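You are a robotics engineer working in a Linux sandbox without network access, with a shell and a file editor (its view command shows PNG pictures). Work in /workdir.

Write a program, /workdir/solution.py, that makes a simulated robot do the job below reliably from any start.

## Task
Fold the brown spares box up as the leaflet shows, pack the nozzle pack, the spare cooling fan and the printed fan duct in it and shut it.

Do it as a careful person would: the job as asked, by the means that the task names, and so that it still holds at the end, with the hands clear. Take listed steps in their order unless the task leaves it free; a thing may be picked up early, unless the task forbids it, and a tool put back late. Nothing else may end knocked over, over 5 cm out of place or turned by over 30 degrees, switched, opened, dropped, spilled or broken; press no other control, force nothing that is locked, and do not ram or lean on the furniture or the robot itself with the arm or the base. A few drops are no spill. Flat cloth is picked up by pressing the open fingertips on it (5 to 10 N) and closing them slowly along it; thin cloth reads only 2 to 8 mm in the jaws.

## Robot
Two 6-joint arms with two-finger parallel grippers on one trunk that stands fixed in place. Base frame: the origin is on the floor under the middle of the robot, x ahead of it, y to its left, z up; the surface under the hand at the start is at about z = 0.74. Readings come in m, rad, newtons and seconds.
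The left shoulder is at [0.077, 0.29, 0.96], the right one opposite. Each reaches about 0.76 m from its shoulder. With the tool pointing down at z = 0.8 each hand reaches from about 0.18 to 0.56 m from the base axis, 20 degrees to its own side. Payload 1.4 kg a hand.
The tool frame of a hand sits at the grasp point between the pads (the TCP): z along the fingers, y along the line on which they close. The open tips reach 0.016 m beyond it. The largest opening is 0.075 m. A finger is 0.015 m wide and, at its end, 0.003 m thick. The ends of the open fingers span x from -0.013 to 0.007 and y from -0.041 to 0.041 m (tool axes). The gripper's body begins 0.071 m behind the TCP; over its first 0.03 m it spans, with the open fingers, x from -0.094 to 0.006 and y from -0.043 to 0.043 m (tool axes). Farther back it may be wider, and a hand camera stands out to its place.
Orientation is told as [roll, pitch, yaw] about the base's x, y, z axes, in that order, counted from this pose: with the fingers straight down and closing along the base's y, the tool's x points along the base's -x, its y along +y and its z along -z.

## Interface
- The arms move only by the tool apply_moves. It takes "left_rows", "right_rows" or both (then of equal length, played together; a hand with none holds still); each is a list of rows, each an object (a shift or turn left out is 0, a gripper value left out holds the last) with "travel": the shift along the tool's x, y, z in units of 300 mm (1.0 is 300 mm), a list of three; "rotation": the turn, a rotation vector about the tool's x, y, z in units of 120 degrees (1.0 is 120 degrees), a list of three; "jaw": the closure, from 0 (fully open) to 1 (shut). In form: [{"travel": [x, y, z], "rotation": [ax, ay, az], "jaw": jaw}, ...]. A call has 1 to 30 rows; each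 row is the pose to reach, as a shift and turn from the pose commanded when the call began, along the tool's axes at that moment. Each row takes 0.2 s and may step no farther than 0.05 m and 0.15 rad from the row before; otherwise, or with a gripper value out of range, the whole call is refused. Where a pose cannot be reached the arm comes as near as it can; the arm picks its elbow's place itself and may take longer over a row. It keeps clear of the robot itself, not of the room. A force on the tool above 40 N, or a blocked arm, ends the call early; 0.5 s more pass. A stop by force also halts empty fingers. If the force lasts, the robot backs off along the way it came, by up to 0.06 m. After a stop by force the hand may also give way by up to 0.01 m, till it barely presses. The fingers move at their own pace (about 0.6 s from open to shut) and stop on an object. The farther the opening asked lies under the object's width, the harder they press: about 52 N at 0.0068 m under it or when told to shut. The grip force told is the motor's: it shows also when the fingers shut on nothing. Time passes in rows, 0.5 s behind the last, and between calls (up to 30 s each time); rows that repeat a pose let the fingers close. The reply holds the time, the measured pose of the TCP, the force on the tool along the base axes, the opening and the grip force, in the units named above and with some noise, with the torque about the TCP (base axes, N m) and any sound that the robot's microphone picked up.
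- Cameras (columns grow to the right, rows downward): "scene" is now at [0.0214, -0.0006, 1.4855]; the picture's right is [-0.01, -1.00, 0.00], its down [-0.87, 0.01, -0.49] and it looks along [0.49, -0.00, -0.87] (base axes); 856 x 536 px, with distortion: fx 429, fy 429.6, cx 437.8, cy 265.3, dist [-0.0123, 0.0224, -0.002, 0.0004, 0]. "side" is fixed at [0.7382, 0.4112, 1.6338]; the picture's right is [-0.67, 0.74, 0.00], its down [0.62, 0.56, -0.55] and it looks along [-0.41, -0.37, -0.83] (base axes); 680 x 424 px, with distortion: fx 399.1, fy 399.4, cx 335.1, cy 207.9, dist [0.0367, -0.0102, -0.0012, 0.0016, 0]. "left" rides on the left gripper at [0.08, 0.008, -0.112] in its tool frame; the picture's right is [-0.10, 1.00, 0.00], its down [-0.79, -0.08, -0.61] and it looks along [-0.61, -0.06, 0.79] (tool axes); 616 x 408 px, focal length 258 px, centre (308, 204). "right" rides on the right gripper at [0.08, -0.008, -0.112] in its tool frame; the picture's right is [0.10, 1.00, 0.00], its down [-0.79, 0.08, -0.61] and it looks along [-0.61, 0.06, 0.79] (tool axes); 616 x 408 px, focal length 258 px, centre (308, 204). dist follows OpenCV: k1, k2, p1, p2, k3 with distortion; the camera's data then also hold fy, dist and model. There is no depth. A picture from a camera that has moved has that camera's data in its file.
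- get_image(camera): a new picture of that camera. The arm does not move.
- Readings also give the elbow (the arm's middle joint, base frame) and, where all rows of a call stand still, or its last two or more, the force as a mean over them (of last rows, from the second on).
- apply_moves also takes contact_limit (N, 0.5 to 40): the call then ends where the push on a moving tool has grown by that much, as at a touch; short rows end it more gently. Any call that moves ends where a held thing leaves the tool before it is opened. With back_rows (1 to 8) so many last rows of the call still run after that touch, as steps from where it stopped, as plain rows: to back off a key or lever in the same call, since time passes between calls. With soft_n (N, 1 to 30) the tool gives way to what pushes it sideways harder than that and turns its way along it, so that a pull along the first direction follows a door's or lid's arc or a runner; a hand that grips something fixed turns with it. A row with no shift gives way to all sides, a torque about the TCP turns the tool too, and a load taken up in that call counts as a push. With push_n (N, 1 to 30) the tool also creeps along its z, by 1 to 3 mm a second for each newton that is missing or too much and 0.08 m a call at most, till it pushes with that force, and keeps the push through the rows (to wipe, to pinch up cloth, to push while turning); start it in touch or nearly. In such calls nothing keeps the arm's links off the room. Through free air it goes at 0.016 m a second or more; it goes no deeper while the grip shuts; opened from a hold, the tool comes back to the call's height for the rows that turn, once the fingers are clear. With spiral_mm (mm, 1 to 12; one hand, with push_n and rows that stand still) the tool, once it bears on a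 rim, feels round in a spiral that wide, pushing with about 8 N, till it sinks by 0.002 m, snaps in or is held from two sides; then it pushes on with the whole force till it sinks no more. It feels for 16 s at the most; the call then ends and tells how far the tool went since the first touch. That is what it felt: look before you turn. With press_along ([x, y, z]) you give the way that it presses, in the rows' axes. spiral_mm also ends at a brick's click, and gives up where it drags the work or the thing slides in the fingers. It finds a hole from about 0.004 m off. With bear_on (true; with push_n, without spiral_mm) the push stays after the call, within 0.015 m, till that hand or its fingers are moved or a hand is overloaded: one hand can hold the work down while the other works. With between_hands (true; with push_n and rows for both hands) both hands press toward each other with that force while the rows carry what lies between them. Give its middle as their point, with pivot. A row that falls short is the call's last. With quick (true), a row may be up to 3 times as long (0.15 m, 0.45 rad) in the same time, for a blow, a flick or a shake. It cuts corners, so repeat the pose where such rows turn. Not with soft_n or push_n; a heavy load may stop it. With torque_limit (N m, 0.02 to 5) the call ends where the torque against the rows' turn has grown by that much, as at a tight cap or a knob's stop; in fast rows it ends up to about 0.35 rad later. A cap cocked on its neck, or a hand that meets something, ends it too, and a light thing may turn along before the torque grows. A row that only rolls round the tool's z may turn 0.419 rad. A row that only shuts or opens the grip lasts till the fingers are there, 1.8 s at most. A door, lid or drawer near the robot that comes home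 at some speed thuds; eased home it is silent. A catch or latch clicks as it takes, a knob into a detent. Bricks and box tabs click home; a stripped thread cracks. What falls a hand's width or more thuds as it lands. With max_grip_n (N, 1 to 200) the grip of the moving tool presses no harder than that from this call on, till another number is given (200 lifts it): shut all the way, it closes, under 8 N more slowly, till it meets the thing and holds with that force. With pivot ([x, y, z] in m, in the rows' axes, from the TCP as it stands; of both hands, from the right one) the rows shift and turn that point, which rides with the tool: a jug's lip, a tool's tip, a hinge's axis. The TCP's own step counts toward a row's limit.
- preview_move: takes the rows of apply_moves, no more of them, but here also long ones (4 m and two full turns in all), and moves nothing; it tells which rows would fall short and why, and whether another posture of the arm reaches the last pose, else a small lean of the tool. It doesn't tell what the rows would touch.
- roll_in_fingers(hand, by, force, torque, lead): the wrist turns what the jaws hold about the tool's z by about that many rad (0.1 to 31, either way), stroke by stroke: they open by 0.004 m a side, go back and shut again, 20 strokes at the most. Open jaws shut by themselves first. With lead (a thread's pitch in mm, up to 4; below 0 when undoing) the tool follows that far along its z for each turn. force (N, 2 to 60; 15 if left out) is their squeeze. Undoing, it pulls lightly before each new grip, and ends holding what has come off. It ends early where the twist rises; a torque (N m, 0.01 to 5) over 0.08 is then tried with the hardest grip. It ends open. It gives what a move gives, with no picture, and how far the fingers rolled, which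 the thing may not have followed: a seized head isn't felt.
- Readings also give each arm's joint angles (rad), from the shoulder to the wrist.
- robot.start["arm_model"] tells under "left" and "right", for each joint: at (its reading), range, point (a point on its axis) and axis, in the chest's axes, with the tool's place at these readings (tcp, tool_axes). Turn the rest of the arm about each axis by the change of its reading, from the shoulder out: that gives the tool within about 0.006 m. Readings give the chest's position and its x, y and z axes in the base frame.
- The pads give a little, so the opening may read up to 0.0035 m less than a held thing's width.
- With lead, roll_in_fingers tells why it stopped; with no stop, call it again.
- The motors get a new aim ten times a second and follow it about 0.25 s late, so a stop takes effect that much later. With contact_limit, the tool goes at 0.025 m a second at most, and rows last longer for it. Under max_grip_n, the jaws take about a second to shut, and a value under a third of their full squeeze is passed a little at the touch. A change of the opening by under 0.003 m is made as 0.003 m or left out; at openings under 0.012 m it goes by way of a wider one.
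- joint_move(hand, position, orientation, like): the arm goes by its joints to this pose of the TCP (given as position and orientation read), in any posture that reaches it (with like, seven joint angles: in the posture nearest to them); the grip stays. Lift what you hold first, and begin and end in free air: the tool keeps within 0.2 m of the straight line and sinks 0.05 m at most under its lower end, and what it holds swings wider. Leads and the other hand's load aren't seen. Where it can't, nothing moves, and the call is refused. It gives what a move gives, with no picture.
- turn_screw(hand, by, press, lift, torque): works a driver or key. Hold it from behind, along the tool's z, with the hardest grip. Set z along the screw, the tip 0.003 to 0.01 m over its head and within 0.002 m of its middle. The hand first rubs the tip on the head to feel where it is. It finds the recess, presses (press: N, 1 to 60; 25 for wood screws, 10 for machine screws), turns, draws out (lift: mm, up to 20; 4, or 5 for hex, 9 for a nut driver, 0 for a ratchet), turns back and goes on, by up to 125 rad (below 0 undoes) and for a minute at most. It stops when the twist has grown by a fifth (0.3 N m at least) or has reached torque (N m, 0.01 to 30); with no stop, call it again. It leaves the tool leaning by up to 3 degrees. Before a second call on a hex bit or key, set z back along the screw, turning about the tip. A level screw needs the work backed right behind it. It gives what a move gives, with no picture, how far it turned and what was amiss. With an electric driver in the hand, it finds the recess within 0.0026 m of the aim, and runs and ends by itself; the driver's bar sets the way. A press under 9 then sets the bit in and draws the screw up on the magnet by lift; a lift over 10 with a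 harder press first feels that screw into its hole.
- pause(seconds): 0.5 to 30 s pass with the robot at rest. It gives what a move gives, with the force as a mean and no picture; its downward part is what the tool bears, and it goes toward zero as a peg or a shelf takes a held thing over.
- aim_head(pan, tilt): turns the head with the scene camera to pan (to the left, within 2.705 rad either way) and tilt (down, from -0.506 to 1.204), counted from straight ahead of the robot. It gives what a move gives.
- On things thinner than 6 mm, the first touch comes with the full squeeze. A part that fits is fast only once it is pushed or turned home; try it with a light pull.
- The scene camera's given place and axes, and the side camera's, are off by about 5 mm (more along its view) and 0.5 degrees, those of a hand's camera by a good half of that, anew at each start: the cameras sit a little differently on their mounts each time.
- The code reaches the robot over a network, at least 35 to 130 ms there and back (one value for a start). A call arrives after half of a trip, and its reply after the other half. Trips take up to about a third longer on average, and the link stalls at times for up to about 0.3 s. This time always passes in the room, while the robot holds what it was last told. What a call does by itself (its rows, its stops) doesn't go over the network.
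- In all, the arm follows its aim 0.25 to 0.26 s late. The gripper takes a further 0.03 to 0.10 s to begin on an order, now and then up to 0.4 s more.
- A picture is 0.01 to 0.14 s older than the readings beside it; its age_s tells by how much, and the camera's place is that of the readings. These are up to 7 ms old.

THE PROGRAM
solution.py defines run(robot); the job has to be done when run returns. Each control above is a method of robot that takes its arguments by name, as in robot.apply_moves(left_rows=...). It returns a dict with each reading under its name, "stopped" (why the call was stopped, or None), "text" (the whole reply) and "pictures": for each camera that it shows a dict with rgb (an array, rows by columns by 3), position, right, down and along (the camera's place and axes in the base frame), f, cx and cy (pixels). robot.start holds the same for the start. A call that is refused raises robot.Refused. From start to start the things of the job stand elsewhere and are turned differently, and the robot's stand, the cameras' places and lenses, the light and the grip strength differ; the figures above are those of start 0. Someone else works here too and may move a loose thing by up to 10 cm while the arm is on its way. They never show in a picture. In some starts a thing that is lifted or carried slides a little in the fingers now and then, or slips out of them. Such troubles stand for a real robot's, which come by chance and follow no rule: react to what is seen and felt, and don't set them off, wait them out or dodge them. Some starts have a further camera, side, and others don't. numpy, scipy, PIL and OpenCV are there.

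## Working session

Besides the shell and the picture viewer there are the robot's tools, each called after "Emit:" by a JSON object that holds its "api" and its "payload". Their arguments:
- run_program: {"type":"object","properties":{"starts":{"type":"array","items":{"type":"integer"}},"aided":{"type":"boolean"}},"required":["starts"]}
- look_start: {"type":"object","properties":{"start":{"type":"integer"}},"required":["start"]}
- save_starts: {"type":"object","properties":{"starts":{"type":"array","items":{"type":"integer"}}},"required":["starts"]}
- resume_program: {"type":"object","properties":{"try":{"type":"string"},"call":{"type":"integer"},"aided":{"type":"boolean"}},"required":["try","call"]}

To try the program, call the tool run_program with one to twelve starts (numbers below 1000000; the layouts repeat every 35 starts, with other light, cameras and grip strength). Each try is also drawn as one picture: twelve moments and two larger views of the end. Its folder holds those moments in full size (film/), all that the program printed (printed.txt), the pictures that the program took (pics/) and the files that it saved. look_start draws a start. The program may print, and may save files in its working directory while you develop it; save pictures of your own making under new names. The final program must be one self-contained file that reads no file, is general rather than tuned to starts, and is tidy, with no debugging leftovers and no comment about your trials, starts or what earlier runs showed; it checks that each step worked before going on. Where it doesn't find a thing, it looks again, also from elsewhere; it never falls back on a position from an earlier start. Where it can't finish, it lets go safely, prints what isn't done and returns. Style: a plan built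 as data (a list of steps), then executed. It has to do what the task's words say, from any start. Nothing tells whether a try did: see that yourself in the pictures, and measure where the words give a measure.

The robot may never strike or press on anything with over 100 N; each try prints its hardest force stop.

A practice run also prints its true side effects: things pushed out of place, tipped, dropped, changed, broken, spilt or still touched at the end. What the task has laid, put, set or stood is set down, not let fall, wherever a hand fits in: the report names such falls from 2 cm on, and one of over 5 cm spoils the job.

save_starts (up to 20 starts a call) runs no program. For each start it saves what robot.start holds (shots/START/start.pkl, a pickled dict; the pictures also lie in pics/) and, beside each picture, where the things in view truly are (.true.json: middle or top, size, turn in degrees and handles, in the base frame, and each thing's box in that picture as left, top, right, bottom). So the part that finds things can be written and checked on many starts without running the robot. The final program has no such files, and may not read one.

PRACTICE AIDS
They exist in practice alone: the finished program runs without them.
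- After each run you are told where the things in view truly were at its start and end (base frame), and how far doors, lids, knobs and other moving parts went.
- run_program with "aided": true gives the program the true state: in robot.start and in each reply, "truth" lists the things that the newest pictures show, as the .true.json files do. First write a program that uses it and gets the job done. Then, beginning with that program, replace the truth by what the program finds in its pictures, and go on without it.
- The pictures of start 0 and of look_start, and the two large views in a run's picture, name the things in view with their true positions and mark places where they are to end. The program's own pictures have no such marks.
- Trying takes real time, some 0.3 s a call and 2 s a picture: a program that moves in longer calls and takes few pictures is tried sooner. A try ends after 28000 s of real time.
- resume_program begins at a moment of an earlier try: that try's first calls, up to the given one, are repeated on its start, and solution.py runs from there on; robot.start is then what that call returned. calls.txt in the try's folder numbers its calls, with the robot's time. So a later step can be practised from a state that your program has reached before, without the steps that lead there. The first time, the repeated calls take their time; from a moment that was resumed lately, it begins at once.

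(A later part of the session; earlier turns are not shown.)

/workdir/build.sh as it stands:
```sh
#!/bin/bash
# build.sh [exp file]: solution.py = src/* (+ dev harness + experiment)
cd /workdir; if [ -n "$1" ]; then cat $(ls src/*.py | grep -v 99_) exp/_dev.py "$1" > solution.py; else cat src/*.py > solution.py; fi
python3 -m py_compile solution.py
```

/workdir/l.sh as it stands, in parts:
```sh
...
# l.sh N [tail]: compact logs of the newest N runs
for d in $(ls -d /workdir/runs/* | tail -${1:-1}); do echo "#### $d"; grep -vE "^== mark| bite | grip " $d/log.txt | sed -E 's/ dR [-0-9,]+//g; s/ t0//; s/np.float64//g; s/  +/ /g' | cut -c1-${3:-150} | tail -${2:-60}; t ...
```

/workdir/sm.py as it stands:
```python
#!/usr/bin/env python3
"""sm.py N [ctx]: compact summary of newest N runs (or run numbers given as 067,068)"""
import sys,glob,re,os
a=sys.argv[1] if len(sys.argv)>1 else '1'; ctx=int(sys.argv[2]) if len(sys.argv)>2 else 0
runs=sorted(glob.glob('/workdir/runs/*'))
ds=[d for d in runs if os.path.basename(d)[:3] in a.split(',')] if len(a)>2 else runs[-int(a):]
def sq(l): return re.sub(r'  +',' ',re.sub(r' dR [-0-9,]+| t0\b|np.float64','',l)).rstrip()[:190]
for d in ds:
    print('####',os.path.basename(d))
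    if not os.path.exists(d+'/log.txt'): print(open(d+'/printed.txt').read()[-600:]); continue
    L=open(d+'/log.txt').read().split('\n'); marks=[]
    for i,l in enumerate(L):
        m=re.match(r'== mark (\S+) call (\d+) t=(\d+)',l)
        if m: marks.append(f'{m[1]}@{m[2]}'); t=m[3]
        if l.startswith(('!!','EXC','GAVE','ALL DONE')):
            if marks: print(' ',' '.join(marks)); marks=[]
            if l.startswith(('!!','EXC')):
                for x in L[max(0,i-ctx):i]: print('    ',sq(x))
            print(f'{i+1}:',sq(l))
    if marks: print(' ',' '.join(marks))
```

Emit:
{"api": "resume_program", "payload": {"try": "082_start58", "call": 224, "aided": true}}

```text
start 58: the program ran to its end; ended at 866 s after 62 calls; force stops 2, the hardest at 41 N; side effects: none; picture: runs/083_start58/film.png
truly, at the start (base frame, m): brown spares box middle [0.432, 0.263, 0.741], turned -28.0 degrees; nozzle pack middle [0.557, -0.033, 0.758], turned -45.0 degrees; brown spares box inside top [0.433, 0.264, 0.743], turned -28.0 degrees; spare cooling fan middle [0.437, -0.153, 0.759], turned -45.0 degrees; printed fan duct middle [0.497, -0.093, 0.759], turned -45.0 degrees; brown spares box left front ear middle [0.29, 0.23, 0.741], turned to -0.0 degrees (shut 90.0, open 0.0); brown spares box front wall middle [0.389, 0.18, 0.741], turned to -0.0 degrees (shut 90.0, open 0.0); brown spares box wall top middle [0.376, 0.155, 0.741], turned to -0.0 degrees (shut 90.0, open 0.0); brown spares box inner wall middle [0.363, 0.131, 0.741], turned to 0.0 degrees (shut 90.0, open 0.0); brown spares box left side middle [0.334, 0.314, 0.741], turned to -0.0 degrees (shut 90.0, open 0.0); brown spares box right front ear middle [0.486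, 0.127, 0.741], turned to -0.0 degrees (shut 90.0, open 0.0); brown spares box left back ear middle [0.377, 0.397, 0.741], turned to 0.0 degrees (shut 90.0, open 0.0); brown spares box back wall middle [0.476, 0.346, 0.741], turned to -0.0 degrees (shut 90.0, open 0.0); brown spares box right side middle [0.531, 0.211, 0.741], turned to -0.0 degrees (shut 90.0, open 0.0); spares order board middle [0.493, -0.097, 0.744], turned -45.0 degrees; brown spares box right back ear middle [0.574, 0.294, 0.741], turned to 0.0 degrees (shut 90.0, open 0.0)
truly, at the end (base frame, m): brown spares box middle [0.411, 0.139, 0.742], turned 1.0 degrees; nozzle pack middle [0.557, -0.033, 0.758], turned -45.0 degrees; brown spares box inside top [0.411, 0.141, 0.743], turned 1.0 degrees; spare cooling fan middle [0.437, -0.153, 0.759], turned -45.0 degrees; printed fan duct middle [0.497, -0.093, 0.759], turned -45.0 degrees; brown spares box lid flap middle [0.408, 0.405, 0.742], turned to 0.0 degrees (shut 90.0, open 0.0); brown spares box left lid wing middle [0.308, 0.323, 0.742], turned to 0.1 degrees (shut 90.0, open 0.0); brown spares box lid middle [0.409, 0.321, 0.742], turned to 0.1 degrees (shut 90.0, open 0.0); brown spares box right lid wing middle [0.509, 0.326, 0.742], turned to 0.1 degrees (shut 90.0, open 0.0); brown spares box left back ear middle [0.351, 0.203, 0.766], turned to 91.2 degrees (shut 90.0, open 0.0); brown spares box back wall middle [0.41, 0.233, 0.742], turned to -0.1 degrees (shut 90.0, open 0.0); brown spares box right back ear middle [0.469, 0.205, 0.766], turned to 90.4 degrees (shut 90.0, open 0.0); brown spares box left side middle [0.325, 0.138, 0.766], turned to 89.8 degrees (shut 90.0, open 0.0)
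truly, parts that move: brown spares box left front ear turns from 90 (shut) to 0 (open) degrees: -0 at the start, -16.9 to 154.3 on the way, 89.6 at the end; brown spares box front wall turns from 90 (shut) to 0 (open) degrees: -0 at the start, -0.1 to 90.6 on the way, 89.4 at the end; brown spares box wall top turns from 90 (shut) to 0 (open) degrees: -0 at the start, -0 to 94 on the way, 93 at the end; brown spares box inner wall turns from 90 (shut) to 0 (open) degrees: 0 at the start, 0 to 154.8 on the way, 86.2 at the end; brown spares box left side turns from 90 (shut) to 0 (open) degrees: -0 at the start, -0 to 142.3 on the way, 89.8 at the end; brown spares box right front ear turns from 90 (shut) to 0 (open) degrees: -0 at the start, -44.2 to 153.6 on the way, 89.6 at the end; brown spares box left back ear turns from 90 (shut) to 0 (open) degrees: 0 at the start, -16.9 to 154.3 on the way, 91.2 at the end; brown spares box back wall turns from 90 (shut) to 0 (open) degrees: -0 at the start, -1.4 to 0.2 on the way, -0.1 at the end
roll the front wall over till its tabs click: stopped in row 1 (left hand): the force on the tool passed its limit at 41 N (the readings are from after the stop); the commanded pose is now the measured one
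```

```bash
cd /workdir && grep -B5 -A6 "heard: click" runs/083_start58/log.txt | sed -E 's/ dR [-0-9,]+//g; s/ F [^g]*g/ g/g; s/ t0//'| cut -c1-150; echo "run=runner(lambda rig:steps(rig,23),'082_start56:22')" > exp/r.py; ./build.sh exp/r.py && echo ok
```

```text
251 loose r:-13,-63,19 e 2,4,5 g12/3 | box 9,3,1 y1 top=51
  press (55, 70, 22) 0.5878347089962717
    look 253 l 230/281 -4,-0,-1 [24/24] 
257 press 22 l:53,-63,55 e -2,1,4 g0/35 | r:-14,-62,19 e 2,4,5 g15/1 | box 8,3,1 y1 inner=101 top=72
260 press 26 l:51,-63,51 e -4,1,0 g0/35 | r:-14,-63,19 e 2,3,5 g12/9 | box 8,2,1 y1 inner=105 top=70
    >> 261 heard: click, click stopped in row 3 (right hand): the held thing left the tool; the commanded pose is now the measured one
264 press 26 l:49,-59,48 e -6,5,-3 g0/35 | r:-13,-64,18 e 3,2,4 g10/1 | box 8,2,1 y-0 inner=96 top=85
269 press 30 l:52,-56,47 e -3,10,-4 g0/35 | r:-16,-67,15 e 0,-1,1 g16/0 | box 8,2,1 y-0 inner=86 top=94 sideR=90 sideL=90
    >> 270 stopped in row 1 (left hand): the force on the tool passed its limit at 41 N (the readings are from after the stop); the commanded pose is 
!! SETBACK stopped in row 1 (left hand): the force on the tool passed its limit at 41 N (the readings play < follow < persist < press < press_ridge < 
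270 at l:45,-61,50 e 0,0,0 g0/0 | r:-16,-66,15 e 0,0,0 g16/0 | box 11,-2,1 y1 
  box 0.93 406,137,740 0
ok
```

Emit:
{"api": "resume_program", "payload": {"try": "082_start56", "call": 376, "aided": true}}

```text
start 56: the program ran to its end; ended at 2259 s after 507 calls; force stops 1, the hardest at 40 N; side effects: spares box back is still touched; picture: runs/084_start56/film.png
truly, at the start (base frame, m): brown spares box middle [0.391, 0.098, 0.741], turned -22.0 degrees; nozzle pack middle [0.469, -0.228, 0.758], turned 69.0 degrees; brown spares box inside top [0.392, 0.099, 0.743], turned -22.0 degrees; spare cooling fan middle [0.628, -0.288, 0.759], turned 69.0 degrees; printed fan duct middle [0.549, -0.258, 0.759], turned 69.0 degrees; brown spares box left front ear middle [0.253, 0.051, 0.741], turned to -0.0 degrees (shut 90.0, open 0.0); brown spares box left side middle [0.288, 0.139, 0.741], turned to -0.0 degrees (shut 90.0, open 0.0); brown spares box front wall middle [0.356, 0.011, 0.741], turned to -0.0 degrees (shut 90.0, open 0.0); brown spares box wall top middle [0.346, -0.015, 0.741], turned to -0.0 degrees (shut 90.0, open 0.0); brown spares box inner wall middle [0.336, -0.041, 0.741], turned to 0.0 degrees (shut 90.0, open 0.0); brown spares box left back ear middle [0.323, 0.226, 0.741], turned to 0.0 degrees (shut 90.0, open 0.0); brown spares box back wall middle [0.426, 0.185, 0.741], turned to -0.0 degrees (shut 90.0, open 0.0); brown spares box right front ear middle [0.459, -0.032, 0.741], turned to -0.0 degrees (shut 90.0, open 0.0); brown spares box right side middle [0.494, 0.056, 0.741], turned to -0.0 degrees (shut 90.0, open 0.0); brown spares box left lid wing middle [0.367, 0.307, 0.741], turned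 to 0.0 degrees (shut 90.0, open 0.0); brown spares box lid middle [0.459, 0.267, 0.741], turned to -0.0 degrees (shut 90.0, open 0.0)
truly, at the end (base frame, m): brown spares box middle [0.404, 0.148, 0.741], turned 7.0 degrees; nozzle pack middle [0.409, 0.117, 0.752], turned -174.0 degrees; brown spares box inside top [0.404, 0.15, 0.743], turned 7.0 degrees; spare cooling fan middle [0.433, 0.194, 0.753], turned 98.0 degrees; printed fan duct middle [0.369, 0.186, 0.753], turned -170.0 degrees; brown spares box back wall middle [0.395, 0.219, 0.766], turned to 85.7 degrees (shut 90.0, open 0.0); brown spares box lid middle [0.403, 0.16, 0.81], turned to 76.7 degrees (shut 90.0, open 0.0); brown spares box lid flap middle [0.411, 0.093, 0.81], turned to 90.0 degrees (shut 90.0, open 0.0); brown spares box wall top middle [0.412, 0.083, 0.79], turned to 91.3 degrees (shut 90.0, open 0.0); brown spares box left back ear middle [0.337, 0.207, 0.766], turned to 89.3 degrees (shut 90.0, open 0.0); brown spares box right back ear middle [0.455, 0.221, 0.766], turned to 89.3 degrees (shut 90.0, open 0.0); brown spares box front wall middle [0.412, 0.079, 0.766], turned to 89.4 degrees (shut 90.0, open 0.0); brown spares box inner wall middle [0.412, 0.087, 0.766], turned to 87.8 degrees (shut 90.0, open 0.0); brown spares box left front ear middle [0.355, 0.076, 0.766], turned to 89.6 degrees (shut 90.0, open 0.0); brown spares box left lid wing middle [0.325, 0.142, 0.793], turned to 98.3 degrees (shut 90.0, open 0.0); brown spares box right lid wing middle [0.482, 0.161, 0.793], turned to 100.4 degrees (shut 90.0, open 0.0)
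truly, parts that move: brown spares box left front ear turns from 90 (shut) to 0 (open) degrees: -0 at the start, -15 to 155 on the way, 89.6 at the end; brown spares box left side turns from 90 (shut) to 0 (open) degrees: -0 at the start, -0 to 142 on the way, 89.5 at the end; brown spares box front wall turns from 90 (shut) to 0 (open) degrees: -0 at the start, -0.1 to 90.8 on the way, 89.4 at the end; brown spares box wall top turns from 90 (shut) to 0 (open) degrees: -0 at the start, -0.1 to 93.9 on the way, 91.3 at the end; brown spares box inner wall turns from 90 (shut) to 0 (open) degrees: 0 at the start, 0 to 155.1 on the way, 87.8 at the end; brown spares box left back ear turns from 90 (shut) to 0 (open) degrees: 0 at the start, -15 to 154.3 on the way, 89.3 at the end; brown spares box back wall turns from 90 (shut) to 0 (open) degrees: -0 at the start, -1.4 to 90.6 on the way, 85.7 at the end; brown spares box right front ear turns from 90 (shut) to 0 (open) degrees: -0 at the start, -52.2 to 154.1 on the way, 89.6 at the end
shut the lid: stopped in row 1 (left hand): the held thing left the tool; the commanded pose is now the measured one
shut the lid: the box is not as it was thought to be
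shut the lid: the flap does not go in
shut the lid: the flap does not go in
shut the lid: stopped in row 13 (right hand): the force on the tool passed its limit at 40 N (the readings are from after the stop); the commanded pose is now the measured one
shut the lid: the flap does not go in
```

```bash
cd /workdir && ./sm.py 084; grep -E "pinned|push" runs/084_start56/log.txt | sed -E 's/ dR [-0-9,]+//g; s/ F [^g]*g/ g/g; s/ t0//'| cut -c1-150; grep -h -A2 "pin ((0, -65.7" runs/0[78]*/log.txt | grep pinned | sed -E 's/.* e ([-0-9]+),([-0-9]+),([-0-9]+).*/\2/' | sort -n | uniq -c | tr '\n' ';'
```

```text
#### 084_start56
  23@401 24@402 25@414 26@426 27@438
93: !! SETBACK stopped in row 1 (left hand): the held thing left the tool; the commanded pose is now the play < follow < tuck_flap < shut_lid
123: !! SETBACK the box is not as it was thought to be look < shut_lid
172: !! SETBACK the flap does not go in tuck_flap < shut_lid
221: !! SETBACK the flap does not go in tuck_flap < shut_lid
233: !! SETBACK stopped in row 13 (right hand): the force on the tool passed its limit at 40 N (the readin play < follow < pin < sweep < shut_lid
280: !! SETBACK the flap does not go in tuck_flap < shut_lid
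282: EXC RuntimeError('too many setbacks') setback_log:2471 < carry_out:2355 < steps:2476 < <lambda>:2479
379 pinned r:-19,-96,-4 e -19,-32,-55 g0/41 | box -1,12,-0 y1 front=89 inner=87 fearL=90 top=92 flap=63 fearR=90 wingL=100 sideL=90 wingR=101 sideR=90
383 pinned r:-17,-94,-3 e -17,-33,-53 g0/41 | box -2,13,-0 y2 
387 pinned r:1,-59,50 e 1,-1,-0 g0/41 | box -2,12,1 y1 
441 pinned r:-17,-96,-3 e -17,-31,-54 g0/40 | box -4,12,-0 y1 
445 pinned r:2,-61,47 e 2,-0,-3 g0/39 | box -4,11,-0 y1 
469 push 5 68 l:-1,31,66 e -1,2,1 g55/1 | r:-8,-61,58 e -8,-1,1 g0/40 | box -4,11,-0 y1 
471 push 7 68 l:-1,31,66 e -1,2,1 g55/1 | r:-8,-62,57 e -8,-2,-0 g0/40 | box -3,11,-0 y1 flap=86
473 push 9 68 l:-1,31,66 e -1,2,2 g55/2 | r:-8,-62,57 e -8,-2,0 g0/40 | box -3,11,-0 y1 
475 push 12 67 l:-0,30,67 e -0,1,3 g55/4 | r:-8,-62,59 e -8,-2,2 g0/40 | box -3,11,-0 y1 
477 push 15 65 l:-1,30,69 e -1,1,4 g56/5 | r:-7,-62,59 e -7,-2,2 g0/40 | box -3,11,-0 y1 flap=83 lid=75
479 push 18 65 l:-1,29,69 e -1,0,4 g56/6 | r:-8,-62,58 e -8,-2,1 g0/40 | box -3,11,-0 y1 
495 push 5 71 l:-2,33,63 e -2,4,-1 g55/1 | r:0,-61,57 e 0,-1,0 g0/41 | box -3,13,-0 y2 flap=72
497 push 7 76 l:-2,34,59 e -2,5,-5 g55/2 | r:-1,-56,58 e -1,4,1 g0/40 | box -3,15,-0 y3 flap=57 back=87 lid=84
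499 push 9 80 l:-2,33,57 e -2,4,-8 g55/3 | r:-3,-33,62 e -3,27,5 g0/40 | box -3,15,-0 y3 flap=41 lid=87
520 pinned r:-18,-93,-3 e -18,-29,-53 g0/0 | box -2,14,-0 y2 bearR=89 back=52
524 pinned r:1,-65,45 e 1,-4,-6 g1/4 | box -5,15,1 y2 lid=52
550 push 5 82 l:-1,34,56 e -1,5,-9 g55/0 | r:-2,-42,61 e -2,18,4 g0/0 | box -5,17,-0 y2 flap=42 lid=87
573 pinned r:-20,-92,-5 e -20,-28,-55 g0/41 | box -2,15,-0 y2 back=52
577 pinned r:2,-63,47 e 2,-1,-3 g0/41 | box -2,15,1 y2 
607 push 5 64 l:-2,31,70 e -2,2,6 g55/1 | r:-5,-60,54 e -5,-0,-3 g0/40 | box -5,12,-0 y-0 back=85 lid=71
609 push 7 64 l:-2,31,70 e -2,2,5 g55/2 | r:-5,-60,53 e -5,-0,-4 g0/41 | box -5,12,-0 y-0 
611 push 9 70 l:-1,31,65 e -1,2,1 g55/2 | r:-8,-56,64 e -8,4,7 g0/41 | box -4,14,-0 y-0 lid=77
613 push 12 69 l:-2,31,66 e -2,2,2 g55/4 | r:-5,-55,66 e -5,5,9 g0/40 | box -4,14,-0 y-0 
615 push 15 68 l:-2,30,67 e -2,1,2 g56/5 | r:-6,-55,66 e -6,5,9 g0/41 | box -4,14,-0 y-0 
617 push 18 67 l:-2,29,68 e -2,0,4 g56/6 | r:-6,-54,66 e -6,6,9 g0/41 | box -4,13,-0 y-0 
630 push 5 70 l:-2,31,65 e -2,2,0 g55/1 | r:-2,-56,62 e -2,4,5 g0/40 | box -4,14,-0 y1 
632 push 7 70 l:-2,31,66 e -2,2,1 g55/2 | r:-0,-57,62 e -0,3,5 g0/41 | box -4,14,-0 y1 
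634 push 9 69 l:-3,30,66 e -3,1,2 g55/3 | r:-2,-56,61 e -2,4,4 g0/40 | box -4,14,-0 y1 
636 push 12 69 l:-3,30,66 e -3,1,2 g55/4 | r:-4,-55,61 e -4,5,4 g0/41 | box -4,14,-0 y1 
638 push 15 68 l:-3,29,67 e -3,-0,3 g56/4 | r:-2,-56,62 e -2,4,5 g0/41 | box -4,14,-0 y1 
640 push 18 67 l:-3,28,69 e -3,-1,4 g56/6 | r:-3,-56,61 e -3,4,4 g0/41 | box -4,14,-0 y1 
651 push 5 70 l:-2,32,65 e -2,3,0 g55/1 | r:-2,-58,60 e -2,2,3 g0/41 | box -4,13,-0 y2 
653 push 7 71 l:-3,31,64 e -3,2,-0 g55/2 | r:-1,-57,61 e -1,3,4 g0/41 | box -4,13,-0 y2 
655 push 9 70 l:-2,31,65 e -2,2,1 g55/2 | r:-1,-57,61 e -1,3,4 g0/40 | box -4,13,-0 y2 
657 push 12 69 l:-3,31,66 e -3,2,2 g55/4 | r:-1,-58,61 e -1,2,4 g0/41 | box -4,13,-0 y2 
659 push 15 68 l:-3,30,67 e -3,1,3 g56/4 | r:-1,-58,61 e -1,2,4 g0/41 | box -4,13,-0 y2 
661 push 18 67 l:-3,29,68 e -3,0,4 g56/6 | r:-1,-57,60 e -1,3,3 g0/41 | box -4,13,-0 y2 
676 pinned r:-18,-92,-2 e -18,-28,-52 g0/0 | box -2,14,-0 y2 
680 pinned r:-0,-60,49 e -0,2,-2 g0/0 | box -3,15,-0 y2 
708 push 5 75 l:-3,32,61 e -3,3,-3 g55/1 | r:-4,-59,58 e -4,1,1 g0/0 | box -4,12,-0 y2 
710 push 7 74 l:-3,31,62 e -3,2,-3 g55/1 | r:-3,-59,58 e -3,1,1 g0/0 | box -4,12,-0 y2 
712 push 9 73 l:-3,31,62 e -3,2,-2 g55/3 | r:-4,-59,58 e -4,1,1 g0/0 | box -4,12,-0 y2 
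714 push 12 73 l:-3,30,63 e -3,1,-1 g55/3 | r:-3,-59,58 e -3,1,1 g0/0 | box -4,12,-0 y2 
716 push 15 71 l:-3,30,64 e -3,1,-0 g55/4 | r:-3,-59,58 e -3,1,1 g0/0 | box -4,12,-0 y2 
718 push 18 71 l:-4,29,65 e -4,-0,0 g56/6 | r:-1,-59,59 e -1,1,2 g0/0 | box -4,12,-0 y2 
730 push 5 74 l:-4,32,61 e -4,3,-3 g55/0 | r:-1,-60,58 e -1,0,1 g0/0 | box -4,11,-0 y3 
732 push 7 74 l:-5,32,62 e -5,3,-3 g55/1 | r:0,-60,58 e 0,-0,1 g0/0 | box -4,11,-0 y3 
734 push 9 74 l:-5,31,62 e -5,2,-3 g55/3 | r:-0,-61,58 e -0,-1,1 g0/0 | box -4,11,-0 y3 
736 push 12 73 l:-5,31,63 e -5,2,-2 g55/4 | r:0,-60,60 e 0,0,3 g0/0 | box -4,11,-0 y3 
738 push 15 72 l:-5,30,64 e -5,1,-1 g55/4 | r:-1,-60,58 e -1,0,1 g0/0 | box -4,11,-0 y3 
740 push 18 72 l:-6,29,64 e -6,0,-0 g56/5 | r:-0,-60,58 e -0,-0,1 g0/0 | box -4,11,-0 y3 
757 push 5 75 l:-4,32,61 e -4,3,-3 g55/0 | r:2,-59,59 e 2,1,2 g0/0 | box -3,11,-0 y3 
759 push 7 74 l:-4,32,62 e -4,3,-3 g55/2 | r:3,-60,60 e 3,0,3 g0/0 | box -3,11,-0 y3 
761 push 9 74 l:-4,31,62 e -4,2,-3 g55/2 | r:3,-59,61 e 3,1,4 g0/0 | box -3,11,-0 y3 
763 push 12 73 l:-4,31,63 e -4,2,-1 g55/4 | r:3,-59,61 e 3,1,4 g0/0 | box -3,11,-0 y3 
765 push 15 72 l:-4,30,64 e -4,1,-0 g55/4 | r:3,-59,62 e 3,1,5 g0/0 | box -3,11,-0 y3 
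767 push 18 71 l:-4,30,65 e -4,1,0 g56/6 | r:3,-58,61 e 3,2,4 g0/0 | box -3,11,-0 y3 
782 pinned r:-19,-92,-1 e -19,-28,-52 g0/0 | box -2,13,-0 y2 
801 pinned r:-2,-64,46 e -2,0,-5 g0/3 | box -3,13,1 y2 
822 push 5 73 l:-2,32,63 e -2,3,-2 g55/1 | r:-5,-59,58 e -5,1,1 g0/0 | box -4,11,-0 y2 
824 push 7 73 l:-2,31,63 e -2,2,-2 g55/1 | r:-5,-58,58 e -5,2,1 g0/0 | box -4,11,-0 y2 
826 push 9 72 l:-2,31,63 e -2,2,-1 g55/3 | r:-5,-59,58 e -5,1,1 g0/0 | box -4,11,-0 y2 
828 push 12 71 l:-2,30,65 e -2,1,0 g56/4 | r:-2,-60,59 e -2,0,2 g0/0 | box -4,11,-0 y2 
830 push 15 71 l:-3,30,65 e -3,1,0 g56/5 | r:-3,-59,59 e -3,1,2 g0/0 | box -4,11,-0 y2 
832 push 18 70 l:-3,29,66 e -3,-0,1 g56/5 | r:-4,-58,59 e -4,2,2 g0/0 | box -4,11,-0 y2 
849 push 5 74 l:-4,31,62 e -4,2,-2 g55/1 | r:-1,-61,58 e -1,-1,1 g0/0 | box -4,9,-0 y3 
851 push 7 74 l:-5,31,62 e -5,2,-2 g55/1 | r:-1,-60,60 e -1,0,3 g0/0 | box -4,9,-0 y3 
853 push 9 74 l:-4,31,62 e -4,2,-2 g55/3 | r:-1,-60,60 e -1,0,3 g0/0 | box -4,9,-0 y3 
855 push 12 73 l:-4,30,63 e -4,1,-1 g56/4 | r:-1,-60,60 e -1,-0,3 g0/0 | box -4,9,-0 y3 
857 push 15 71 l:-4,29,65 e -4,0,0 g56/5 | r:-1,-59,61 e -1,1,4 g0/0 | box -4,9,-0 y3 
859 push 18 70 l:-4,29,66 e -4,0,1 g56/6 | r:-1,-60,61 e -1,0,4 g0/0 | box -4,9,-0 y3 
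870 push 5 73 l:-2,32,62 e -2,3,-2 g55/1 | r:-2,-56,60 e -2,4,3 g0/0 | box -2,13,-0 y3 
872 push 7 73 l:-2,32,63 e -2,3,-2 g55/2 | r:-1,-57,60 e -1,3,3 g0/0 | box -2,13,-0 y3 
874 push 9 72 l:-2,32,63 e -2,3,-1 g55/2 | r:-1,-56,62 e -1,4,5 g0/0 | box -2,13,-0 y3 
876 push 12 71 l:-3,31,64 e -3,2,-1 g56/3 | r:-1,-56,61 e -1,4,4 g0/0 | box -2,13,-0 y3 
878 push 15 70 l:-3,30,65 e -3,1,1 g56/4 | r:-1,-56,61 e -1,4,4 g0/0 | box -2,13,-0 y3 
880 push 18 69 l:-3,30,66 e -3,1,2 g56/6 | r:-1,-56,62 e -1,4,5 g0/0 | box -2,13,-0 y3 
      4 -33;      2 -29;      1 -28;      2 -2;      6 -1;      4 -0;      7 0;     19 1;     12 2;      6 3;      6 4;      3 5;
```

```bash
cd /workdir && wc -l src/*
```

```text
    83 src/00_head.py
   167 src/10_box.py
   155 src/20_arm.py
   156 src/30_vision.py
   234 src/40_belief.py
   106 src/45_room.py
   127 src/47_find.py
   262 src/50_rig.py
   163 src/55_survey.py
   573 src/60_fold.py
   163 src/70_pack.py
   169 src/90_plan.py
     8 src/99_run.py
  2366 total
```

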